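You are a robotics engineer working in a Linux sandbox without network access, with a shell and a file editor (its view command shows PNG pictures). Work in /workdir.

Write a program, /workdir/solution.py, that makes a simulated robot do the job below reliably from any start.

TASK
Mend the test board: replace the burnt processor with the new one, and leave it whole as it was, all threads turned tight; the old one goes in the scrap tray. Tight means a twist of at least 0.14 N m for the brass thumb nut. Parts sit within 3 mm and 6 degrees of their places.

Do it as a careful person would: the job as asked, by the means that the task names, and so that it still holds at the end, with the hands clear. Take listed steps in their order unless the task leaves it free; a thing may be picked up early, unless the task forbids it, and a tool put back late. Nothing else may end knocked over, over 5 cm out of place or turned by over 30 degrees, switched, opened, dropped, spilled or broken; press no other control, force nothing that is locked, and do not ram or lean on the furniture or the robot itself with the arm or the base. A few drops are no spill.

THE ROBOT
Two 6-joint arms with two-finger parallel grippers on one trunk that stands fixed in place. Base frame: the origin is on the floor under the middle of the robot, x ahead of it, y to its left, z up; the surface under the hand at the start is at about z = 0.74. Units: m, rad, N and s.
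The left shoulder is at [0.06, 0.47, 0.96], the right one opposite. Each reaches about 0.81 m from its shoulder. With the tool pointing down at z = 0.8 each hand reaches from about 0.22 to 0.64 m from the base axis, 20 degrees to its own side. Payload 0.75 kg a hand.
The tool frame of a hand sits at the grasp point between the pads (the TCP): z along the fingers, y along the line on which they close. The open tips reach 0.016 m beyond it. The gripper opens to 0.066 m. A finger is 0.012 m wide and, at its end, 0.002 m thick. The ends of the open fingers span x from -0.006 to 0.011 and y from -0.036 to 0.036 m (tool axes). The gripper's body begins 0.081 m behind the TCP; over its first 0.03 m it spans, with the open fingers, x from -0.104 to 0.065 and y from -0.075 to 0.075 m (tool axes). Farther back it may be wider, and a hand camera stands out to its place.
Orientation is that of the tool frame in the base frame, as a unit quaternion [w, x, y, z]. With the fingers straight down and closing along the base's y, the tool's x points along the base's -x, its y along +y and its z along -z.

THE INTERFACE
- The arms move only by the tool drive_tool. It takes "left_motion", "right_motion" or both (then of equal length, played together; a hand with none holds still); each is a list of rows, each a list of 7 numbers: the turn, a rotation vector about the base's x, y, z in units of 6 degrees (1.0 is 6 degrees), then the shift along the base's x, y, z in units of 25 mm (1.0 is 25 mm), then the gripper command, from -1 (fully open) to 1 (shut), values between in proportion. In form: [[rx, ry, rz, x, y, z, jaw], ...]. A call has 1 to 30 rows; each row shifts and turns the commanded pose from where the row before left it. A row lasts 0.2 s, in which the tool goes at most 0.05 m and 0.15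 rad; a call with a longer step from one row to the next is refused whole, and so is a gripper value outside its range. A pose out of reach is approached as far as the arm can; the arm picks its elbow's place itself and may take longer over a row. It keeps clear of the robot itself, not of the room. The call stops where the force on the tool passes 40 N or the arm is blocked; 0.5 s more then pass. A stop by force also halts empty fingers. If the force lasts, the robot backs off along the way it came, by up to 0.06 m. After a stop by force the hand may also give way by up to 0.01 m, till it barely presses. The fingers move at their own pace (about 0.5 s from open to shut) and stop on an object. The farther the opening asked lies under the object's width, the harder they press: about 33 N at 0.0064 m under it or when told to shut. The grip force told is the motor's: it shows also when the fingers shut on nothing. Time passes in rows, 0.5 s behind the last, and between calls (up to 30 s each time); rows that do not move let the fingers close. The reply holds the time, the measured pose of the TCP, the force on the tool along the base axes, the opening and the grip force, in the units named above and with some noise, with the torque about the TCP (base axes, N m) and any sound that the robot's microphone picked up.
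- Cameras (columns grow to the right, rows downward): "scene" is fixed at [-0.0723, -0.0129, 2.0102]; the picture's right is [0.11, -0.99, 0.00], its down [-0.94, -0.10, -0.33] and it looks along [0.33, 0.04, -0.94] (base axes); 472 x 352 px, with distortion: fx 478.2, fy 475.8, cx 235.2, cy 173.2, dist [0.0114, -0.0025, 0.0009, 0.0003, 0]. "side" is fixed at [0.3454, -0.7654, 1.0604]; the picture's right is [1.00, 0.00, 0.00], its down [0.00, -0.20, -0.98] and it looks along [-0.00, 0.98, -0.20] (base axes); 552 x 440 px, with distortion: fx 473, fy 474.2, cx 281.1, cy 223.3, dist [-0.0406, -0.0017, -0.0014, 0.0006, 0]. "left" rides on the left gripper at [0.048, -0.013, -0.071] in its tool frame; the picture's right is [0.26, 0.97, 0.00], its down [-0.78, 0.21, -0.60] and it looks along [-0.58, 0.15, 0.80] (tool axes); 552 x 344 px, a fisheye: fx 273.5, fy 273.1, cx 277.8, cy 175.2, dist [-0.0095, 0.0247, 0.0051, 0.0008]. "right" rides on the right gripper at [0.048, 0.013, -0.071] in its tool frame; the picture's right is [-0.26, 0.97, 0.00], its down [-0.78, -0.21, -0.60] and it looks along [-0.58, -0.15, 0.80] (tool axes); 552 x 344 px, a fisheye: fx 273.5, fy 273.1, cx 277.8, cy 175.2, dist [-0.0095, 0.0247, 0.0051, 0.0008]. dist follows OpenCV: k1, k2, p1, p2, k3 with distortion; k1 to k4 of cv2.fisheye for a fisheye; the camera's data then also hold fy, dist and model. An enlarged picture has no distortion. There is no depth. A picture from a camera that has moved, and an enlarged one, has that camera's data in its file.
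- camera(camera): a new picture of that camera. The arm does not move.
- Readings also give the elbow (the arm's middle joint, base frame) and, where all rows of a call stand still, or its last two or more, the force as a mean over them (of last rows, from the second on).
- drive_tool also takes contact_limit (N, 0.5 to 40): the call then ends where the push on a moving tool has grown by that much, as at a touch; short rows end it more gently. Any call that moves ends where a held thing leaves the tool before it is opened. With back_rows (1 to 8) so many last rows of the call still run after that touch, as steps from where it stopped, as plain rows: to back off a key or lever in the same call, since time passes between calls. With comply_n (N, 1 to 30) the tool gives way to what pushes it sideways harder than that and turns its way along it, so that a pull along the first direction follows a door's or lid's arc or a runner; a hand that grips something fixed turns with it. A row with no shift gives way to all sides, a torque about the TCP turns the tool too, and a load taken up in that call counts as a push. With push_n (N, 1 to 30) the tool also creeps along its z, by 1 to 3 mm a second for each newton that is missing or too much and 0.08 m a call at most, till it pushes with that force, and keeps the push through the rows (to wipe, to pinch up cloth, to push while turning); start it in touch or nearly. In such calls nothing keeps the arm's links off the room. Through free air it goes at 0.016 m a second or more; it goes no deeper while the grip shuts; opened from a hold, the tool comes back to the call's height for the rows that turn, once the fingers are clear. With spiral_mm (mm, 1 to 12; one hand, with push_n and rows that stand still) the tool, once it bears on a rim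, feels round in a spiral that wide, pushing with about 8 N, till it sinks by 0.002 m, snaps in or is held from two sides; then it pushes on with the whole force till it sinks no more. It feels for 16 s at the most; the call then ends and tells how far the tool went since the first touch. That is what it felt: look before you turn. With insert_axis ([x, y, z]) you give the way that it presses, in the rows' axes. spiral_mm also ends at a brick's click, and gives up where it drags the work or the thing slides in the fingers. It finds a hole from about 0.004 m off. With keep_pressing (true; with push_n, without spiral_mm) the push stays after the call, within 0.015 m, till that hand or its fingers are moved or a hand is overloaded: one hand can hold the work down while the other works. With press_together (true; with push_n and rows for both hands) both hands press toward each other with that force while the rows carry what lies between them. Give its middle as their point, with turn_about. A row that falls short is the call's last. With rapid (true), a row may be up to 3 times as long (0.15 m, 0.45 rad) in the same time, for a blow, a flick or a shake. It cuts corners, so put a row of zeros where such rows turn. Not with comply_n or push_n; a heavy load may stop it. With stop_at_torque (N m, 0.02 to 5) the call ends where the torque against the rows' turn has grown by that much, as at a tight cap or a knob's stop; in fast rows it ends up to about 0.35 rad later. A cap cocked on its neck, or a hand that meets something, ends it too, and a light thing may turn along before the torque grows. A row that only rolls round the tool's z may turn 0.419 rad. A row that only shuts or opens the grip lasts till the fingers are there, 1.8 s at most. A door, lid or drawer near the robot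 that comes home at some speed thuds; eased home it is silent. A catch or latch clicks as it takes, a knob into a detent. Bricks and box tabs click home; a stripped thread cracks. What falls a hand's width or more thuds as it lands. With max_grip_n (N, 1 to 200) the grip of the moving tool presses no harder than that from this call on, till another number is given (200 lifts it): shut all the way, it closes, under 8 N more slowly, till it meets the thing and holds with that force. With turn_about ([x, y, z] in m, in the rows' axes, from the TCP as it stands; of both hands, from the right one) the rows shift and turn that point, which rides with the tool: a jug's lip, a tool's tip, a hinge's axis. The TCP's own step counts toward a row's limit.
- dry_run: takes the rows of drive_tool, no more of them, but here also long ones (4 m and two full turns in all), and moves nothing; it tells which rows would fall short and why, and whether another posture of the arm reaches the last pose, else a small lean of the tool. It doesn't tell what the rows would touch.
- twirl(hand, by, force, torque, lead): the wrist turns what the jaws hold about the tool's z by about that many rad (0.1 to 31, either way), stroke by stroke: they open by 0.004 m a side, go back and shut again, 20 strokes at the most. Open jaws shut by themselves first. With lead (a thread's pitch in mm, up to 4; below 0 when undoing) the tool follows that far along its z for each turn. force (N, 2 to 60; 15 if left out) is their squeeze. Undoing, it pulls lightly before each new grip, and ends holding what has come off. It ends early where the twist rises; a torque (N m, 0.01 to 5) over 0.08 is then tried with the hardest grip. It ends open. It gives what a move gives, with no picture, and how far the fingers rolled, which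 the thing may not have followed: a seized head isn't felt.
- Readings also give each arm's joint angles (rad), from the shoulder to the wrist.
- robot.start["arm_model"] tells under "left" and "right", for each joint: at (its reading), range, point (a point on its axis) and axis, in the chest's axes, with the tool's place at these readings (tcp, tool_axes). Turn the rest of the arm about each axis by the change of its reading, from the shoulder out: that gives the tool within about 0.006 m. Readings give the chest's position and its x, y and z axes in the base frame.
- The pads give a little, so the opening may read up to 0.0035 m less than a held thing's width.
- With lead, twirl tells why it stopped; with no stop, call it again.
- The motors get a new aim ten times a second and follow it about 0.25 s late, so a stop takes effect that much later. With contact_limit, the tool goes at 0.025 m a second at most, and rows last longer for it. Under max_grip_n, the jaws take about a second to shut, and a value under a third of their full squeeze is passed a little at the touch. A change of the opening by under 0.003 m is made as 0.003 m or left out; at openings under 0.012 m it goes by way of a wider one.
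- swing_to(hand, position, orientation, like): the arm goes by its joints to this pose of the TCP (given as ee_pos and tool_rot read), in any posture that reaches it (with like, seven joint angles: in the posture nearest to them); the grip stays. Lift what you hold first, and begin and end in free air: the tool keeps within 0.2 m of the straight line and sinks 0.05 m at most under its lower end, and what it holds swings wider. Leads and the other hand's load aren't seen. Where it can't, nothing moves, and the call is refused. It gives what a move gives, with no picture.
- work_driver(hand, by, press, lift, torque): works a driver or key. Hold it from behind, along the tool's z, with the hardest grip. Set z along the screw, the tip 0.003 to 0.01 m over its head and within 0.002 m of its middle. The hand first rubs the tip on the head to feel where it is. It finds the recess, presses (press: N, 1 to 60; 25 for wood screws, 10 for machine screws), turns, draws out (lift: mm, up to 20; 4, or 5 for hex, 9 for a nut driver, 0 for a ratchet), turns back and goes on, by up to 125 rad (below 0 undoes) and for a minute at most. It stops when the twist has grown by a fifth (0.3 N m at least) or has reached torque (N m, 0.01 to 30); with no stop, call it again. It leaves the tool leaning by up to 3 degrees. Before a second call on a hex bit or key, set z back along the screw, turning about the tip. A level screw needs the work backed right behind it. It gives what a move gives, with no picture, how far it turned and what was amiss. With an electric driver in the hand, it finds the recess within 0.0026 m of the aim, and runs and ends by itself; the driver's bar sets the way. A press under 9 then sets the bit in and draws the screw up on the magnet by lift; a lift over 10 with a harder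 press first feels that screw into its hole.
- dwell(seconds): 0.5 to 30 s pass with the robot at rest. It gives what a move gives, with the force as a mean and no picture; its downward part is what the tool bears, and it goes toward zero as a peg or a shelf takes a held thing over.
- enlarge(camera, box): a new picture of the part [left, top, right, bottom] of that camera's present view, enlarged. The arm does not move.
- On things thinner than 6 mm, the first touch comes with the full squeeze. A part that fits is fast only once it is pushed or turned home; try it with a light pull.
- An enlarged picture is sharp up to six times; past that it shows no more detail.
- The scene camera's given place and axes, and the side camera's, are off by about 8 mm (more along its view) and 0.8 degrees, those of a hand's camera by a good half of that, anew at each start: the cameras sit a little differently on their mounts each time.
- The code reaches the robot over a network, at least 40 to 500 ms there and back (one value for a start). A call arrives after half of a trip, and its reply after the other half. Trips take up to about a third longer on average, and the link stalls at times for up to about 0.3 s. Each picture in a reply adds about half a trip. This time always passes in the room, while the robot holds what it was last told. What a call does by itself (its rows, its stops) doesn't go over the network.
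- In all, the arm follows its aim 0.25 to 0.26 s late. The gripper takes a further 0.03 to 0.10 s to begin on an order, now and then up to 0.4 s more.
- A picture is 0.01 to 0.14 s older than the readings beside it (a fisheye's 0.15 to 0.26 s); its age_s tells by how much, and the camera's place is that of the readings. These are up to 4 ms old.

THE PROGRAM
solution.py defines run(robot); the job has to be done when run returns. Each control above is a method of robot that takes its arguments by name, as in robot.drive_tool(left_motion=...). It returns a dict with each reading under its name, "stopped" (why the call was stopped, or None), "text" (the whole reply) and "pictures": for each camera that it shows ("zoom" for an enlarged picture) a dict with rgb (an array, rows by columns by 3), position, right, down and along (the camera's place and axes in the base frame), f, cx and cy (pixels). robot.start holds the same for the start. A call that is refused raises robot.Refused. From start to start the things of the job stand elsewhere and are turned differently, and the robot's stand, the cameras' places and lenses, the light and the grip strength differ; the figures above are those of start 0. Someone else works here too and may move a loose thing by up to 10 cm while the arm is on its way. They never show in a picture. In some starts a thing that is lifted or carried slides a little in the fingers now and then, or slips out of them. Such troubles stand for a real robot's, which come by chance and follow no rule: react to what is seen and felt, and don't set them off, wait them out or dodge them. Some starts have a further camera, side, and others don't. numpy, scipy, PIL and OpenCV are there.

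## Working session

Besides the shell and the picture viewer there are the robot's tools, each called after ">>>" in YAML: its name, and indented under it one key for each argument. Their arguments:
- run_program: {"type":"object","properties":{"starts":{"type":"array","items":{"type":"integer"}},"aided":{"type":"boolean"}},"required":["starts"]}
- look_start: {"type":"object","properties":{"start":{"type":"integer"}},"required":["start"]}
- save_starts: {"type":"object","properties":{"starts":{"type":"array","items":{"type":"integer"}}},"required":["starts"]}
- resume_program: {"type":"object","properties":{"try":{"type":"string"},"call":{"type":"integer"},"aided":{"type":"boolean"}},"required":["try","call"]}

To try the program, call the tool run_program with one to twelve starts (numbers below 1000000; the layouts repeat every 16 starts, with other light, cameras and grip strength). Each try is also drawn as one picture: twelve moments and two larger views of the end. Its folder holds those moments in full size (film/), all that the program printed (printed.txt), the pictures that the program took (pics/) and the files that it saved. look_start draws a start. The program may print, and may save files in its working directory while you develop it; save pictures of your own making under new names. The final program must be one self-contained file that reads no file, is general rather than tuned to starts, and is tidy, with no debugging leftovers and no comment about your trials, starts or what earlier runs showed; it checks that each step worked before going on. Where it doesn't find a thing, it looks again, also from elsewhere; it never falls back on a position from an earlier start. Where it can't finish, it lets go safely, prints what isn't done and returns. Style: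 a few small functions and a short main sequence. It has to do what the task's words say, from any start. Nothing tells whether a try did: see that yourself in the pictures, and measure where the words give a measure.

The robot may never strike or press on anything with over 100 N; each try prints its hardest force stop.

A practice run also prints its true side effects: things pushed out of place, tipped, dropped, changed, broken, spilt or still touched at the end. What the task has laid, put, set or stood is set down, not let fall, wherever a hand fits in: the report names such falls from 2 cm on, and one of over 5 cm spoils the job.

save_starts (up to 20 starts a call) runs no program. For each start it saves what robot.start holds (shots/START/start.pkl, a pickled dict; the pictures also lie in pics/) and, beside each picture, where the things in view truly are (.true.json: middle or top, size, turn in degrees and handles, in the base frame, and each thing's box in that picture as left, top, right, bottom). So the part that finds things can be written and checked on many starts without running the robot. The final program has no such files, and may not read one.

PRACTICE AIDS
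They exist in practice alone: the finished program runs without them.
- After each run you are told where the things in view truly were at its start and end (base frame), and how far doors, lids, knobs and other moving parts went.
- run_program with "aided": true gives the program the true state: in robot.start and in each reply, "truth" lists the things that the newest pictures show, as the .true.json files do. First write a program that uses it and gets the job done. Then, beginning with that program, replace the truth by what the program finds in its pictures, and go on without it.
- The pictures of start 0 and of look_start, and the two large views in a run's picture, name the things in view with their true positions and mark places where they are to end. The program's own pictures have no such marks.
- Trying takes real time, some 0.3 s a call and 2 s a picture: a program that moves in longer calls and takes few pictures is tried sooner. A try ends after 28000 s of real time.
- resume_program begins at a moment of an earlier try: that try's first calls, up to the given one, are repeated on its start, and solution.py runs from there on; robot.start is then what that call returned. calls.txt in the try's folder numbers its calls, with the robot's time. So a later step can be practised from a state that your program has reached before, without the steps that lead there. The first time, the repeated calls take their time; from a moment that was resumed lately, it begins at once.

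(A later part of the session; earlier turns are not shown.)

```bash
cd /workdir && cat src/e_hand.py
```

```text
# ---------------------------------------------------------------- handling

HOVER = 0.86
RESTS = 0.753  # the height of the other things on the mat
HEADROOM = 14 * MM
PITCH = 1 * MM
SNUG, TIGHT = 0.2, 0.3  # motor torques; the joint's friction takes up to a third of them
ROLL_STIFFNESS = 7.0


class Hand(Arm):
    """An arm that takes parts and sets them down; hold is the held part's pose in the tool frame."""
    part = hold = pinch = None

    def view_of(self, part, pose, margin):
        return self.snap(self.box_round(carry(pose, cylinder(part.radius + margin, 0, part.top))))

    def fingers(self, pose, length=0.02):
        return [carry(pose, finger(self.width, side, length)) for side in (-1, 1)]

    def collision(self, part, pose, width, load=(), margin=1.5 * MM):
        """How far the fingers and their load must be raised to clear the board and the other parts."""
        sections = [carry(pose, finger(width, side, length * MM)[4:]) for side in (-1, 1) for length in (0, 5, 10, 20, 40)]
        others = [solid for other in self.bench.parts if other is not part for solid in other.solids(other.pose)]
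        return overlap([*sections, *load], FIXTURES + others, margin)

    def at_ease(self, part, pose):
        """Whether the gripper is clear of all but a part, and the wrist is neither straight nor at its stop."""
        points = carry(pose, gripper(part.opening))
        headroom = [points[abs(points[:, :2]).max(1) < 0.09, 2] - 0.805] + [
            points[norm((points - other.pose[:3, 3])[:, :2], axis=1) < other.radius + 0.015, 2] - TABLE - other.top
            for other in self.bench.parts if other is not part]
        joints = self.exact(pose) if (np.concatenate(headroom) > 0.008).all() else None
        return (joints is not None and joints[2] < 2.7 and joints[4] > 0.4 and abs(joints[5]) < STROKE
                and self.clearance(pose, part.opening) > 0.012)

    def examine(self, part, pose, shift=(2, 2, 2), turn=(1, 1, 3)):
        """The part's pose, measured where it should be within so many mm and degrees."""
        return self.best_fit(part, [pose], (*shift, *turn), pose)

    def best_fit(self, part, guesses, spread, axes):
        view, best = self.view_of(part, guesses[0], 6 * MM), (None, 0)
        for guess in guesses:
            if best[1] < 0.88:
                fit = part.fit(view, guess, spread, axes, self.fingers(self.pose(), 0.06))
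                best = fit if fit[1] > best[1] + 0.03 else best
        if best[1] < part.least_match:
            raise Trouble(f"the {part.name} is not as it should be")
        return best[0]

    def spot(self, part, goal):
        """Measure a part near its last place from over the goal, if need be from other sides."""
        self.opening, last = part.opening, part.ground()
        for turn in (0, 1.3, -1.3):
            self.hover(nudged(goal, turn=(0, 0, turn)))
            seen = part.sight(self.view_of(part, part.pose, 0.025), grid(part.ground(), part.radius + 0.03, 0.4 * MM))
            if seen:
                part.pose = min(seen, key=lambda pose: apart(pose, part.pose))
                middle = part.pose @ frame((0, 0, part.middle))
                ray = (self.pose() @ self.mount - middle)[:3, 3]
                guesses = [raised(middle, up * MM, ray) @ frame(turn=tilt) @ frame((0, 0, -part.middle))
                           for up in (0, 14, -14, 28, 42) for tilt in part.tilts]
                with suppress(Trouble):
                    part.pose = level(self.best_fit(part, guesses, (5, 5, 9, part.sway, part.sway, 4), middle))
                    return part.decoys.clear()
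        part.decoys.append(last)
        raise Trouble(f"the {part.name} is not at its last place")

    def rise(self):
        if self.pose()[2, 3] < HOVER - 0.01:
            self.move(at_height(self.pose(), HOVER), 0.015)

    def hover(self, goal, height=HOVER):
        self.rise()
        self.travel(at_height(goal, height))
        self.locate()

    def rolled(self, goal, angle):
        """The goal within reach, with the last joint at this angle."""
        return self.pose(np.r_[self.exact(self.reaching(goal, 9 * MM))[:5], angle])

    def surround(self, part, grasp, way=UP):
        """Bring the open fingers round a part; grasp() gives the tool's pose for the part's latest one."""
        if abs(self.solve(grasp())[5] - self.joints[5]) > 0.5:
            self.hover(grasp())
        above = carry(part.pose, part.body)[:, 2].max() - np.min(self.fingers(grasp()), (0, 1))[2] + 7 * MM
        self.travel(at_height(grasp(), max(grasp()[2, 3] + above + 0.015, 0.825), way))
        self.move(raised(grasp(), above, way), 0.008)
        self.locate()
        part.pose = level(self.examine(part, part.pose))
        self.trim(raised(grasp(), above, way))
        self.lower(grasp(), part.sink, part, way)

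    def lower(self, goal, beyond, part, way=UP):
        self.sink(raised(goal, -beyond, way), way)
        if self.pose()[2, 3] > goal[2, 3] + part.leeway:
            raise Trouble(f"something is in the way at the {part.name}")

    def close_on(self, part):
        self.relax(1.0)
        self.grip(0.0)
        self.pinch = self.width
        if abs(self.width - part.width) > 2.5 * MM:
            raise Trouble(f"the fingers missed the {part.name}")

    def strain(self, grasp):
        """How badly a pose of the tool suits: rolled far, out of reach, one finger low, or near the platform or the bench."""
        lean = self.lean_for(grasp)
        if lean == np.inf:
            return 1000
        grasp = self.leaning(grasp, lean)
        body = carry(grasp, gripper(OPEN)[gripper(OPEN)[:, 2] < -0.05])
        return (self.exact(grasp)[5] ** 2 + lean / DEG / 2 + 25 * abs(grasp[2, 1])
                + max(10 - self.clearance(grasp, OPEN) / MM, 0) + max(0.8 - body[:, 2].min(), 0) / MM / 2)

    def pick(self, part, target, grips=None):
        """Take a part, in the grip that has room, suits the arm here and at the target, and has failed least."""
        def cost(option):
            choice, grip = option
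            return (self.strain(part.pose @ grip) + self.strain(target @ grip) + 12 * part.handicap(choice)
                    + 3 * max(self.collision(part, part.pose @ grip, part.opening) / MM, 0))

        grasp = part.pose @ min(enumerate(grips or part.grips), key=cost)[1]
        self.spot(part, downward(*grasp[:3, 3], yaw_of(grasp)))
        if isinstance(part, Nut) and on_stud(part.pose):
            raise Trouble(f"the {part.name} is on a stud")
        choice, grip = min(enumerate(grips or part.grips), key=cost)
        part.misses[choice] += 1
        self.surround(part, lambda: self.reaching(part.pose @ grip), (part.pose @ grip)[:3, 2])
        self.close_on(part)
        part.misses.clear()
        self.part, self.hold = part, inv(self.pose()) @ part.pose
        across = carry(self.hold, part.body)[:, 1]
        self.hold[1, 3] -= (across.min() + across.max()) / 2

    def resting(self, pose, height):
        """The tool's pose that holds the part over this pose, with the lowest of part and fingers at this height."""
        goal = self.reaching(at_height(pose, height) @ inv(self.hold), self.hold[2, 3])
        return raised(goal, height - self.lowest(goal))

    def lowest(self, pose):
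        return np.concatenate([carry(pose @ self.hold, self.part.body), *self.fingers(pose)])[:, 2].min()

    def holds(self):
        if self.part:
            self.part.pose = self.pose() @ self.hold
            if abs(self.width - self.pinch) > 3.5 * MM:
                self.part = None
        return self.part is not None

    def check_hold(self):
        """Make sure that the part is still held, and measure how it lies in the fingers."""
        part = self.part
        if not self.holds():
            raise Trouble(f"the {part.name} slipped from the fingers")
        slides = [nudged(part.pose, self.pose()[:3, 0] * sideways * MM - (0, 0, down * MM))
                  for down in (0, 3, 6, 9, 12) for sideways in (0, -4, 4)]
        part.pose = self.best_fit(part, slides, (3, 1, 3, 1, 4, 1), self.pose() @ frame((0, 0, 0.012)))
        self.hold = inv(self.pose()) @ part.pose

    def passing(self, pose):
        """The tool's height at which the held part passes over what lies below a pose."""
        wanting = self.collision(self.part, pose, self.width, self.part.solids(pose @ self.hold), 10 * MM)
        return pose[2, 3] + max(wanting, RESTS - self.lowest(pose)) + HEADROOM

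    def lift(self):
        """Raise the held part; one that is stuck counts as not held."""
        goal, part, self.part = at_height(self.pose(), self.passing(self.pose())), self.part, None
        self.move(goal, 0.006)
        self.part = part

    def convey(self, goal):
        """Take the held part to over the goal, no higher than the things on the way ask for."""
        poses = self.line(goal, 0.012)
        ramps = 0.008 * abs(np.arange(len(poses)) - np.arange(len(poses))[:, None])
        heights = ([self.passing(pose) for pose in poses] - ramps).max(1)
        self.play([self.solve(at_height(pose, height)) for pose, height in zip(poses, heights)])
        self.settle()

    def carry_to(self, target):
        self.lift()
        self.check_hold()
        for place in self.part.route(target):
            self.convey(self.resting(place, BAR_TOP))
        self.locate()
        self.check_hold()

    def line_up(self, target, height):
        """Hold the part exactly over the target, at this height."""
        self.move(self.resting(target, height), 0.006)
        self.locate()
        self.check_hold()
        self.trim(self.resting(target, height))

    def set_down(self, target, height):
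        self.lower(self.resting(target, height), 6 * MM, self.part)
        self.part.pose = level(self.pose() @ self.hold)
        self.let_go()

    def park(self, target, height=TABLE):
        self.carry_to(target)
        self.move(self.resting(target, height + 8 * MM), 0.008)
        self.check_hold()
        self.set_down(target, height)

    def let_go(self):
        self.relax()
        self.grip(min(self.opening or self.width + 0.014, OPEN))
        self.part = None
        self.move(raised(self.pose(), 0.02, self.pose()[:3, 2]), 0.005)

    def comes_off(self, nut):
        """Pull lightly; tells whether the gripped nut comes along."""
        before, aim = self.pose(), self.aim
        self.move(raised(before, 4.5 * MM))
        if self.pose()[2, 3] > before[2, 3] + 2.2 * MM:
            self.part, self.hold = nut, inv(before) @ nut.pose
        else:
            self.drive([aim])
        return self.part is not None

    def reach_for(self, nut, stud, angle):
        """Bring the open fingers round a nut on its stud, with the last joint at this angle."""
        def grasp():
            return self.rolled(at_height(stud, nut.pose[2, 3]) @ nut.grip(0), angle)

        self.spot(nut, grasp())
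        self.surround(nut, grasp)
        nut.pose = at_height(stud, nut.pose[2, 3])

    def regrip(self, nut, angle):
        """Let go of a nut on its stud, roll back to this angle, measure its height and take it again."""
        self.relax()
        self.grip(31 * MM)
        self.roll(angle)
        self.swing(self.aim)
        self.locate()
        nut.pose = raised(nut.pose, 0.4 * (self.examine(nut, nut.pose, (0.2, 0.2, 4), (0.5, 0.5, 1)) - nut.pose)[2, 3])
        self.trim(self.rolled(nut.pose @ nut.grip(0), angle), 0.8 * MM, 2.5 * MM)
        self.close_on(nut)

    def turn(self, nut, angle):
        nut.pose = raised(nut.pose, PITCH * (angle - self.joints[5]) / 2 / np.pi)
        self.roll(angle, 0.17)

    def unscrew(self, nut):
        for _ in range(14):
            self.regrip(nut, -STROKE)
            self.turn(nut, STROKE)
            if self.comes_off(nut):
                return
        raise Trouble(f"the {nut.name} does not come off")

    def start_thread(self, stud):
        """Press the held nut on its stud and turn until it has caught."""
        nut = self.part
        self.roll(STROKE)
        self.swing(self.aim)
        place = upright(*stud[:3, 3], yaw_of(self.pose() @ self.hold))
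        self.line_up(place, STUD_TOP + 10 * MM)
        self.lower(self.resting(place, STUD_TOP), 6 * MM, nut)
        self.part, nut.pose = None, at_height(stud, STUD_TOP - PITCH)
        self.roll(-STROKE, 0.2)
        if self.comes_off(nut):
            raise Trouble(f"the {nut.name} does not catch its thread")

    def twist(self):
        """The clockwise torque on a nut, from the reading and from how far the last joint trails."""
        return (self.reply[self.side + "_torque"][2] + ROLL_STIFFNESS * (self.joints[5] - self.aim[5])) / 2

    def screw_down(self, nut, floor=0.0):
        """Turn a nut down to this height, or until it is tight or the fingers keep slipping round it."""
        snug = 0
        for _ in range(16):
            self.regrip(nut, STROKE)
            for angle in np.linspace(STROKE, -STROKE, 19 if nut.pose[2, 3] < BAR_TOP + 2 * MM else 5)[1:]:
                self.turn(nut, angle)
                snug = snug + 1 if self.twist() > SNUG else 0
                if nut.pose[2, 3] < floor or snug >= (3 if self.twist() > TIGHT else 10):
                    return self.let_go()
                if snug and snug % 2 == 0 or self.width < self.pinch - 0.6 * MM:
                    break
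        raise Trouble(f"the {nut.name} does not get tight")


def level(pose):
    """The pose without its tilt, if that is too small to be real."""
    return upright(*pose[:3, 3], yaw_of(pose)) if tilt_of(pose) < 4 * DEG else pose
```

```bash
cd /workdir && cat src/f_job.py
```

```text
# ---------------------------------------------------------------- the job

TILES = [upright(x, y, TABLE) for y in (-0.2, 0, 0.2, -0.4) for x in (-0.13, 0.03)]
MAT = grid(upright(-0.04, 0, TABLE), 0.36, 1.5 * MM)
ATTEMPTS = 10


class Job:
    def __init__(self, robot):
        self.robot = robot
        self.bench = Bench(robot)
        self.hands = [Hand(robot, side, self.bench) for side in ("left", "right")]
        self.tray = Tray("scrap tray", TILES[1])
        self.nuts = [Nut(name, stud, self.tray) for name, stud in zip(("left nut", "right nut"), STUDS)]
        self.block = Block("finned block", SEAT)
        self.bar = Bar("clamp bar", SEAT @ SLOT)
        self.burnt = Chip("burnt processor", SOCKET, burnt=True)
        self.fresh = Chip("new processor", TILES[0], burnt=False)
        self.block_place = self.spare = None
        self.bench.parts = [*self.nuts, self.block, self.burnt, self.fresh, self.tray]

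    def take_stock(self):
        for hand in self.hands:
            hand.swing(hand.lead(hand.solve(hand.resting_place())))
        self.bench.map_board()
        self.find(self.fresh)
        self.find(self.tray)
        offset = self.use(self.nearest_hand(STUDS[0])).error[6:9].copy()
        self.bench.base = nudged(self.bench.base, offset)
        for hand in self.hands:
            hand.error[6:9] -= offset * hand.ready
        self.block_place = self.set_aside(self.block, [self.nearest_hand(SEAT)], (-0.14, 0.04))

    def clear_view(self, but=None):
        for hand in self.hands:
            if hand is not but and apart(hand.pose(), hand.resting_place()) > 0.03:
                hand.rise()
                hand.travel(hand.resting_place())

    def nearest_hand(self, pose):
        """In a near tie it is the hand of that side of the board, which leans clear of the block."""
        return min(self.hands, key=lambda hand: hand.distance(pose[:3, 3]) - 0.1 * hand.sign * pose[1, 3])

    def other(self, hand):
        return self.hands[hand is self.hands[0]]

    def use(self, hand):
        self.clear_view(but=hand)
        if not hand.ready:
            hand.calibrate()
        return hand

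    def look_from_afar(self, tile):
        self.clear_view()
        return self.bench.zoom(carry(tile, cuboid(0.28, 0.28, 0, 0)))

    def look_by_hand(self, tile):
        hand = self.use(self.nearest_hand(tile))
        hand.hover(downward(*tile[:2, 3], 0, np.pi) @ frame((-0.04, 0, 0)), 0.95)
        return hand.snap(hand.box_round(carry(tile, cylinder(0.16, 0, 0))))

    def sightings(self, part, look, tile):
        """Where a look at a tile shows the part, nearest first, apart from its twin and from known decoys."""
        view = look(tile)
        others = part.decoys + [twin.ground() for twin in self.bench.parts if type(twin) is type(part) and twin is not part]
        others = [at_height(other, tile[2, 3], (view.pose - other)[:3, 3]) for other in others]
        return sorted((pose for pose in part.sight(view, grid(tile, 0.14, 0.5 * MM)) if self.bench.bears(pose)
                       and all(apart(part.ground(pose), other) > 0.018 for other in others)),
                      key=lambda pose: apart(part.ground(pose), tile))

    def guesses(self, part, look):
        """Where the part may be, and within what distance: at its last place, or wherever something like it shows."""
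        yield part.ground(), 6 * MM
        for tile in (at_height(part.ground(), TABLE), *TILES):
            for pose in self.sightings(part, look, tile):
                yield part.ground(pose), 0.02

    def find(self, part):
        """Look for a part with the fixed camera, then with the hands, until it shows in the middle of a picture."""
        if isinstance(part, Nut):
            self.find(self.tray)
        for look in (self.look_from_afar, self.look_by_hand):
            for place, within in self.guesses(part, look):
                seen = self.sightings(part, look, place)
                if seen and apart(part.ground(seen[0]), place) < within:
                    part.pose = seen[0]
                    return
        part.decoys.clear()
        raise Trouble(f"the {part.name} is nowhere to be seen")

    def survey(self):
        """How much bare mat there is round each place."""
        self.clear_view()
        room = free_room(self.bench.zoom(MAT[::480, ::480].reshape(-1, 3)), MAT)
        return np.where(MAT[..., 0] < 0.1, room, 0)

    def best_place(self, room, outline, hands, near):
        """The place where all points of an outline lie on bare mat, within reach of these hands, and its worth."""
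        margin = np.min([np.roll(room, -np.rint(point / (1.5 * MM)).astype(int), (0, 1)) for point in outline], 0)
        beyond = np.max([abs(hand.distance(MAT) - 0.425) for hand in hands], 0) - 0.145
        worth = np.minimum(margin, 0.03) - 0.04 * norm(MAT[..., :2] - near, axis=-1) - 0.5 * np.maximum(beyond, 0)
        worth[(margin < 0.008) | (beyond > 0.05) | (MAT[..., 0] > 0.02)] = -np.inf
        worth[carry(inv(self.bench.base), MAT)[..., 0] < PLATFORM_FRONT + 0.085] = -np.inf
        return upright(*MAT.reshape(-1, 3)[worth.argmax()]), worth.max()

    def set_aside(self, part, hands, near):
        """Choose where a part goes to wait, or when something goes wrong; nuts leave room for the block."""
        room = self.survey()
        if isinstance(part, Nut):
            room = np.minimum(room, norm((MAT - self.block_place[:3, 3]) * (1, 0.6, 0), axis=-1) - 0.045)
        self.spare, worth = self.best_place(room, part.outline, hands, near)
        if worth == -np.inf:
            raise Trouble(f"there is no room for the {part.name}")
        return self.spare

    def turning_place(self, part, hand):
        """A hand, this one if it may be, and a place on the mat where it can lean both ways over a part."""
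        room = self.survey()
        mat = cv2.convexHull(MAT[room > 0][:, :2].astype(np.float32))
        spots = sorted(MAT[::14, ::14][room[::14, ::14] > 0.025], key=lambda spot: norm(spot - part.pose[:3, 3]))
        path = [part.tipped(np.eye(4), np.pi - share * part.leans.sum()) @ part.grip(np.pi - part.leans[0])
                for share in (0, 1, 0.25, 0.5, 0.75)]
        path += [pose @ frame((0, 0, -0.08)) for pose in path[:2]]
        for hand, spot, yaw in product((hand, self.other(hand)), spots, np.arange(0, 360, 15) * DEG):
            place = upright(*spot, yaw)
            ends = carry(place, [[0.15, 0, 0], [-0.11, 0, 0]])[:, :2].tolist()
            if (all(cv2.pointPolygonTest(mat, end, False) > 0 for end in ends)
                    and all(hand.at_ease(part, place @ pose) for pose in path)):
                return hand, place
        raise Trouble(f"there is no room to turn the {part.name} over")

    def hand_over(self, part, taker):
        """Have the other hand lay a part on the mat where this one reaches it."""
        giver = self.other(taker)
        place = self.set_aside(part, self.hands, part.pose[:2, 3])
        self.use(giver).pick(part, place)
        giver.park(part.laid(place))
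        self.find(part)

    def fetch(self, part, hand, target):
        self.find(part)
        own, others = (arm.lean_for(part.pose @ part.grips[0]) for arm in (hand, self.other(hand)))
        if own > others + 2 * DEG or sum(part.misses.values()) % 4 == 3 and others < 15 * DEG:
            self.hand_over(part, hand)
        self.spare = part.ground()
        if on_board(part.pose) or isinstance(part, Chip):
            self.set_aside(part, [hand], part.pose[:2, 3])
        self.use(hand).pick(part, target)

    def find_nut(self, nut, stud):
        """Near its stud, only a close look tells whether a nut is on it."""
        self.find(nut)
        if apart(nut.pose, stud) < 0.07:
            hand = self.use(self.nearest_hand(stud))
            hand.spot(nut, hand.rolled(downward(*nut.ground()[:2, 3], HOVER), 0))

    def take_off_nut(self, nut, stud):
        self.find_nut(nut, stud)
        hand = self.nearest_hand(nut.pose)
        place = self.set_aside(nut, [hand], (-0.04, 2.25 * stud[1, 3]))
        if on_stud(nut.pose):
            self.use(hand).reach_for(nut, stud, -STROKE)
            hand.unscrew(nut)
        elif on_board(nut.pose):
            self.use(hand).pick(nut, place)
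        if hand.part:
            hand.park(nut.laid(place))

    def take_off_block(self):
        self.find(self.block)
        if on_board(self.block.pose):
            hand = self.nearest_hand(SEAT)
            place = self.set_aside(self.block, [hand], self.block_place[:2, 3])
            self.use(hand).pick(self.block, place)
            hand.park(place)

    def scrap_chip(self):
        self.find(self.tray)
        self.find(self.burnt)
        if apart(self.burnt.pose, self.tray.pose) < 0.035:
            return
        hand = self.nearest_hand(self.burnt.pose)
        if hand.distance(self.tray.pose[:3, 3]) > 0.68:
            hand = self.nearest_hand(self.tray.pose)

        def place():
            middle = upright(*self.tray.pose[:2, 3], TRAY_FLOOR, wrapped(yaw_of(self.tray.pose), np.pi / 2))
            return self.burnt.laid(nudged(middle, -0.012 * hand.outward(middle)))

        self.fetch(self.burnt, hand, place())
        hand.carry_to(place())
        self.tray.pose = hand.examine(self.tray, self.tray.pose, (6, 6, 3), (1, 1, 3))
        hand.park(place(), TRAY_FLOOR)
        self.find(self.tray)
        self.find(self.burnt)
        if apart(self.burnt.pose, self.tray.pose) > 0.035:
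            raise Trouble("the burnt processor is not in the tray")

    def fit_chip(self):
        hand = self.nearest_hand(SOCKET)
        self.find(self.fresh)
        if self.fresh.tipping():
            self.stand_up(self.fresh, hand)
        self.fetch(self.fresh, hand, SOCKET)
        if self.fresh.tipping():
            raise Trouble("the new processor lies upside down")
        hand.carry_to(SOCKET)
        hand.line_up(SOCKET, SOCKET[2, 3] + 11 * MM)
        hand.set_down(SOCKET, SOCKET[2, 3])
        hand.locate()
        self.fresh.pose = hand.examine(self.fresh, SOCKET, (2, 2, 2), (4, 4, 3))
        check_place(self.fresh, SOCKET, 1.3 * MM, 2.2 * DEG)

    def fit_block(self):
        """Thread the bar on its studs first, then shift the block along it into its guides."""
        hand = self.nearest_hand(SEAT)
        self.fetch(self.block, hand, SEAT)
        hand.lift()
        hand.check_hold()
        slid = self.bar.slide(hand.view_of(self.bar, self.block.pose @ SLOT, 0.02), self.block.pose @ SLOT)
        threading = SEAT @ upright(0, -slid, 0)
        hand.carry_to(threading)
        hand.line_up(threading, SEAT[2, 3] + 24 * MM)
        hand.lower(hand.resting(threading, SEAT[2, 3] + 11 * MM), 0, self.block)
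        if abs(slid) > 1.5 * MM:
            hand.line_up(SEAT, SEAT[2, 3] + 11 * MM)
        hand.set_down(SEAT, SEAT[2, 3])
        hand.locate()
        self.block.pose = hand.examine(self.block, SEAT)
        self.bar.pose = hand.examine(self.bar, SEAT @ SLOT, (0.5, 3, 6), (2, 0.3, 0.5))
        check_place(self.block, SEAT, 2 * MM, 2.5 * DEG)
        check_place(self.bar, SEAT @ SLOT, 3 * MM, 3 * DEG)

    def stand_up(self, part, hand):
        """Right a fallen part: taken leaning one way and set down leaning the other, it settles on its next side."""
        hand, place = self.turning_place(part, hand)
        self.fetch(part, hand, part.laid(place))
        self.spare = place
        hand.park(part.laid(place))
        for tipping in np.arange(part.tipping(), 0.1, -part.topple):
            turned = part.tipped(place, tipping - part.leans.sum())
            hand.pick(part, turned, [part.grip(tipping - part.leans[0])])
            hand.park(turned)

    def fit_nut(self, nut, stud):
        """Run a nut down to just over the bar: tightened alone, it would tip the bar and the block."""
        hand = self.nearest_hand(stud)
        fallen = nut.tipping()
        self.find_nut(nut, stud)
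        if (fallen or nut.tipping()) and not on_stud(nut.pose):
            self.stand_up(nut, hand)
        if on_stud(nut.pose):
            self.use(hand).reach_for(nut, stud, STROKE)
            hand.close_on(nut)
            hand.comes_off(nut)
        else:
            self.fetch(nut, hand, stud)
            if nut.tipping():
                raise Trouble(f"the {nut.name} has fallen over")
        if hand.part:
            hand.carry_to(stud)
            hand.start_thread(stud)
        hand.screw_down(nut, BAR_TOP + 0.5 * MM)
        self.check_nut(hand, nut, stud)

    def tighten_nut(self, nut, stud):
        hand = self.use(self.nearest_hand(stud))
        hand.reach_for(nut, stud, STROKE)
        hand.screw_down(nut)
        self.check_nut(hand, nut, stud)

    def check_nut(self, hand, nut, stud):
        hand.locate()
        nut.pose = hand.examine(nut, stud, (0.5, 0.5, 4))
        check_place(nut, stud, 2.8 * MM, 5 * DEG)

    def recover(self):
        """Set down what is held, open the fingers and get clear."""
        for hand in self.hands:
            if hand.holds():
                hand.lift()
                here = hand.part.pose
                hand.convey(nudged(hand.pose(), np.r_[(self.spare - here)[:2, 3], 0]))
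                hand.sink(raised(hand.pose(), TABLE - 0.015 - hand.lowest(hand.pose())))
                hand.part.pose = level(hand.pose() @ hand.hold)
            if hand.pose()[2, 3] < HOVER - 0.01:
                hand.let_go()
                hand.settle()

    def persist(self, step, fresh=True):
        """Try a step again and again, each time from a safe state; tells whether it worked."""
        for attempt in range(ATTEMPTS):
            try:
                if attempt or not fresh:
                    self.recover()
                step()
                return True
            except Exception as trouble:
                print("Trouble:", trouble)
        return False

    def steps(self):
        left, right = zip(self.nuts, STUDS)
        return [("find the parts", self.take_stock),
                ("take off the left nut", lambda: self.take_off_nut(*left)),
                ("take off the right nut", lambda: self.take_off_nut(*right)),
                ("take off the finned block with its bar", self.take_off_block),
                ("put the burnt processor in the scrap tray", self.scrap_chip),
                ("fit the new processor", self.fit_chip),
                ("fit the finned block with its bar", self.fit_block),
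                ("fit the left nut", lambda: self.fit_nut(*left)),
                ("fit the right nut", lambda: self.fit_nut(*right)),
                ("tighten the right nut", lambda: self.tighten_nut(*right)),
                ("tighten the left nut", lambda: self.tighten_nut(*left)),
                ("check that the right nut is still tight", lambda: self.tighten_nut(*right)),
                ("take the hands away", self.clear_view)]


def check_place(part, goal, shift, tilt):
    if norm(gap(goal, part.pose)[3:]) > shift or tilt_of(part.pose) > tilt:
        raise Trouble(f"the {part.name} does not sit in its place")


def run(robot):
    job = Job(robot)
    steps = job.steps()
    while steps and job.persist(steps[0][1]):
        steps.pop(0)
    if steps:
        job.persist(job.clear_view, fresh=False)
        print("Not done:", "; ".join(name for name, _ in steps))
```

```bash
cd /workdir && cat src/b_view.py
```

```text
# ---------------------------------------------------------------- pictures

class View:
    """A picture with its lens and its camera's pose."""

    def __init__(self, picture, gain=1.0):
        self.rgb = np.float32(picture["rgb"] * np.where(picture["rgb"] > 252, np.maximum(gain, 1), gain))
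        self.focus = np.array([picture["f"], picture.get("fy", picture["f"])])
        self.centre = np.array([picture["cx"], picture["cy"]])
        self.model = picture.get("model")
        self.dist = picture.get("dist")
        self.pose = frame_of_axes(picture["position"], [picture[a] for a in ("right", "down", "along")])

    def project(self, points, pose=None):
        pose = self.pose if pose is None else pose
        local = (np.asarray(points) - pose[:3, 3]) @ pose[:3, :3]
        k = self.dist
        if self.model == "fisheye":
            radius = norm(local[..., :2], axis=-1, keepdims=True) + 1e-12
            angle = np.arctan2(radius, local[..., 2:])
            flat = local[..., :2] / radius * angle * np.polyval([k[3], k[2], k[1], k[0], 1], angle ** 2)
        else:
            flat = local[..., :2] / np.maximum(local[..., 2:], 1e-4)
            if self.model:
                flat = flat * np.polyval([k[1], k[0], 1], (flat ** 2).sum(-1, keepdims=True))
        return flat * self.focus + self.centre

    def scaled(self, factor):
        view = copy(self)
        view.rgb = cv2.resize(self.rgb, None, fx=factor, fy=factor, interpolation=cv2.INTER_AREA)
        view.focus, view.centre = self.focus * factor, (self.centre + 0.5) * factor - 0.5
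        return view

    def box_round(self, points):
        pixels = self.project(points)
        size = self.rgb.shape[1::-1]
        low = np.clip(pixels.min(0), 0, np.subtract(size, 40))
        return [int(v) for v in (*low, *np.clip(pixels.max(0), low + 40, size))]

    def silhouette(self, bodies):
        """The pixels that convex bodies cover."""
        mask = np.zeros(self.rgb.shape[:2], np.uint8)
        for corners in bodies:
            cv2.fillConvexPoly(mask, cv2.convexHull(np.rint(self.project(corners)).clip(-3000, 3000).astype(np.int32)), 1)
        return mask

    def without(self, mask):
        view = copy(self)
        view.rgb = np.where(mask[..., None], np.float32(np.nan), self.rgb)
        return view

    def flatten(self, grid):
        """The picture as it would lie on a grid of places; black where it shows nothing."""
        pixels = np.clip(self.project(grid), -9, 9999).astype(np.float32)
        return cv2.remap(self.rgb, pixels, None, cv2.INTER_CUBIC)

    def balance(self):
        """The gains that take the colour cast out, by the grey mat round the board."""
        places = grid(upright(0, 0, TABLE), 0.125, 2 * MM)
        colours = self.flatten(places)
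        grey = np.median(colours[(abs(places[..., :2]).max(-1) > 0.1) & colours.any(-1)], 0)
        return grey[1] / grey * (0.96, 1, 1.02)


def grid(pose, half, step):
    """Square-spaced places on the xy plane of a pose; rows run along x."""
    along = np.arange(-round(half / step), round(half / step) + 1) * step
    return carry(pose, np.stack(np.broadcast_arrays(along[:, None], along[None, :], 0.0), -1))


def spacing(places):
    return norm(places[1, 0] - places[0, 0])


def blurred(image, sigma):
    return cv2.GaussianBlur(image.astype(np.float32), (0, 0), sigma)


def grainy(image, amount):
    """The image with a fine chequer on it, so that its blank parts match no pattern."""
    return np.float32(image + amount * (np.indices(image.shape).sum(0) % 2))


def redness(rgb):
    return rgb[..., 0] - (rgb[..., 1] + rgb[..., 2]) / 2


def is_red(rgb):
    red, green, blue = np.moveaxis(rgb + 4, -1, 0)
    return (red > 1.25 * green) & (red > 1.15 * blue) & (green < 1.35 * blue)


def contours(mask):
    return cv2.findContours(np.uint8(mask), cv2.RETR_EXTERNAL, cv2.CHAIN_APPROX_SIMPLE)[0]


def depths(mask):
    return cv2.distanceTransform(np.uint8(mask), cv2.DIST_L2, 5)


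def blobs(mask, places, bridge, stout=0.0):
    """The smallest rectangles round a mask's patches, less what is thinner than stout: (pose, length, width, fill)."""
    step = spacing(places)
    mask = cv2.morphologyEx(np.uint8(mask), cv2.MORPH_CLOSE, np.ones((bridge, bridge)))
    cv2.drawContours(mask, contours(mask), -1, 1, cv2.FILLED)
    found, radius = [], stout / 2 / step
    for contour in contours(depths(depths(mask) <= radius) <= radius):
        corners = places[contour[:, 0, 1], contour[:, 0, 0]]
        (x, y), sides, angle = cv2.minAreaRect(corners[:, :2].astype(np.float32))
        if min(sides) > 2 * step:
            yaw = wrapped((angle + 90 * (sides[1] > sides[0])) * DEG, np.pi)
            fill = cv2.contourArea(cv2.convexHull(contour)) * step ** 2 / np.prod(sides)
            found.append((upright(x, y, corners[0, 2], yaw), max(sides) + step, min(sides) + step, fill))
    return found


def trace(score, corners, reach):
    """Points on the hull of corners, with the nearby places where the score falls most steeply."""
    hull = cv2.convexHull(corners.astype(np.float32), returnPoints=False)[:, 0]
    first, second = hull, np.roll(hull, -1)
    lengths = norm(corners[second] - corners[first], axis=1)
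    spots = np.linspace(0, lengths.sum(), 200, endpoint=False) + 0.5
    edge = np.minimum(np.searchsorted(np.cumsum(lengths), spots), len(hull) - 1)
    share = (1 - (np.cumsum(lengths)[edge] - spots) / lengths[edge])[:, None]
    mix = np.eye(len(corners))[first[edge]] * (1 - share) + np.eye(len(corners))[second[edge]] * share
    normals = (corners[second] - corners[first])[edge, ::-1] * (1, -1) / lengths[edge, None]
    steps = np.arange(-reach - 1, reach + 1.1, 0.5)
    probes = (mix @ corners)[:, None] + steps[None, :, None] * normals[:, None]
    profile = map_coordinates(score, [probes[..., 1], probes[..., 0]], order=1, cval=np.nan)
    fall = np.nan_to_num(profile[:, :-2] - profile[:, 2:])
    best = (fall * (1 - 0.5 * (steps[1:-1] / (reach + 1)) ** 2))[:, 1:-1].argmax(1) + 1
    before, peak, after = (fall[np.arange(len(best)), best + d] for d in (-1, 0, 1))
    offset = steps[best + 1] + np.clip((after - before) / (4 * (2 * peak - before - after) + 1e-6), -0.5, 0.5)
    seen = np.isfinite(profile[:, len(steps) // 2])
    sharp = seen & (peak > max(1.0, 0.2 * np.percentile(peak[seen], 70) if seen.any() else 0))
    return mix[sharp], normals[sharp], ((mix @ corners) * normals).sum(1)[sharp] + offset[sharp], seen.sum()


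def fit_outlines(scores, shapes, spread, reaches):
    """Fit convex outlines to the edges of score pictures.

    shapes(x) gives the corners in each picture; spread is how far x may lie from zero.
    Returns x and the share of the visible outline that lies on an edge.
    """
    x = np.zeros(len(spread))

    def misses(x):
        return np.concatenate([((mix @ corners) * normals).sum(1) - found
                               for corners, (mix, normals, found, _) in zip(shapes(x * spread), traces)])

    for reach in reaches:
        traces = [trace(score, corners, reach) for score, corners in zip(scores, shapes(x * spread))]
        soft = max(reach / 4, 0.7)
        x = least_squares(lambda x: np.r_[softened(misses(x), soft), 3 * soft * x], x, max_nfev=12).x
    return x * spread, (abs(misses(x)) < 1.5).sum() / max(sum(t[3] for t in traces), 60)


def softened(misses, scale):
    """Residuals whose squares grow only slowly beyond scale."""
    return np.sign(misses) * scale * np.sqrt(np.log1p((misses / scale) ** 2))


# ---------------------------------------------------------------- the board as a landmark

MAP_STEP = 0.4 * MM
MAP = grid(upright(0, 0, PCB), 0.12, MAP_STEP)
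PATCH = 16


def print_of(flat):
    """The fine print of the circuit board in a flattened picture, and where it is seen."""
    seen = cv2.morphologyEx(is_red(blurred(flat, 2.5)).astype(np.uint8), cv2.MORPH_CLOSE, np.ones((7, 7)))
    seen = cv2.erode(seen, np.ones((5, 5))) & cv2.erode(np.uint8(flat.any(-1)), np.ones((13, 13)))
    light = np.log(np.maximum(flat[..., 1] + 0.3 * flat[..., 0], 0) + 10)
    return np.clip(blurred(light, 1.0) - blurred(light, 3), -0.15, 0.15) * seen, seen


def match_print(view, known, reach):
    """Places on the board, and the pixels at which the view shows them."""
    fine, seen = print_of(view.flatten(MAP))
    known = grainy(np.pad(known, reach), 0.01)
    pairs = []
    for row in range(PATCH, len(fine) - PATCH, PATCH):
        for col in range(PATCH, len(fine) - PATCH, PATCH):
            patch = np.s_[row - PATCH:row + PATCH + 1, col - PATCH:col + PATCH + 1]
            if seen[patch].mean() < 0.7:
                continue
            around = known[row - PATCH:row + PATCH + 1 + 2 * reach, col - PATCH:col + PATCH + 1 + 2 * reach]
            likeness = cv2.matchTemplate(around, fine[patch], cv2.TM_CCOEFF_NORMED)
            _, top, _, (j, i) = cv2.minMaxLoc(likeness)
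            if top > 0.35 and 0 < min(i, j) and max(i, j) < 2 * reach:
                sides = np.array([likeness[i - 1:i + 2:2, j], likeness[i, j - 1:j + 2:2]])
                peak = (i, j) + (sides[:, 1] - sides[:, 0]) / (4 * top - 2 * sides.sum(1) + 1e-9)
                pairs.append([row, col, *(peak - reach + (row, col))])
    if len(pairs) < 12:
        return None
    pairs = np.array(pairs)
    agree = cv2.findHomography(pairs[:, :2], pairs[:, 2:], cv2.RANSAC, 1 + reach / 60, maxIters=8000)[1]
    if agree is None or agree.sum() < 12:
        return None
    shown, true = (MAP[0, 0] + np.c_[p, np.zeros(len(p))] * MAP_STEP
                   for p in np.hsplit(pairs[agree[:, 0] > 0], 2))
    return true, view.project(shown)


class Bench:
    """The fixed camera, tied to the board, the map of the board's print, and the loose parts."""

    def __init__(self, robot):
        self.robot = robot
        self.base = self.shift = np.eye(4)
        self.overview = self.known = self.gain = None
        self.parts = []

    def map_board(self):
        self.overview = View(self.robot.camera(camera="scene")["pictures"]["scene"])
        self.base = self.shift = inv(self.outline_board())
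        self.overview.pose = self.shift @ self.overview.pose
        self.gain = self.overview.balance()
        self.align()
        quarters = [self.zoom(carry(upright(x, y, PCB), cuboid(0.1, 0.1, 0, 0)))
                    for x in (-0.042, 0.042) for y in (-0.042, 0.042)]
        prints, seen = zip(*(print_of(view.flatten(MAP)) for view in quarters))
        self.known = (sum(prints) / np.maximum(sum(seen), 1)).astype(np.float32)

    def bears(self, pose):
        """Whether a place lies on the bench, between the robot's platform and the things at the back."""
        return (inv(self.base) @ pose)[0, 3] > PLATFORM_FRONT and pose[0, 3] < 0.15

    def zoom(self, points):
        reply = self.robot.enlarge(camera="scene", box=self.overview.box_round(points))
        view = View(reply["pictures"]["zoom"], self.gain)
        view.pose = self.shift @ view.pose
        return view

    def outline_board(self):
        places = grid(upright(0.45, 0, PCB), 0.6, 2.5 * MM)
        reds = blobs(is_red(self.overview.flatten(places)), places, bridge=7)
        squares = [(abs(length - PCB_SIDE) + abs(width - PCB_SIDE) + 0.03 * (1 - fill), pose)
                   for pose, length, width, fill in reds]
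        miss, pose = min(squares, key=lambda s: s[0], default=(1, None))
        if miss > 0.04:
            raise Trouble("the test board is not in sight")
        return upright(pose[0, 3], pose[1, 3], 0, wrapped(yaw_of(pose), np.pi / 2))

    def align(self):
        """Correct the camera's pose so that the circuit board's outline fits."""
        slab = cuboid(PCB_SIDE, PCB_SIDE, -1.6 * MM, 0)
        view = self.zoom(carry(upright(0, 0, PCB), slab * 1.12))

        def lying(x):
            return frame(x[:3] + (0, 0, PCB), x[3:])

        x, match = fit_outlines([blurred(redness(view.rgb), 0.8)], lambda x: [view.project(carry(lying(x), slab))],
                                np.array([0.01, 0.01, 0.02, 0.01, 0.01, 0.05]), (10, 5, 3, 2))
        if match < 0.6:
            raise Trouble("the outline of the test board is hidden")
        correction = upright(0, 0, PCB) @ inv(lying(x))
        self.shift = correction @ self.shift
        self.overview.pose = correction @ self.overview.pose
```

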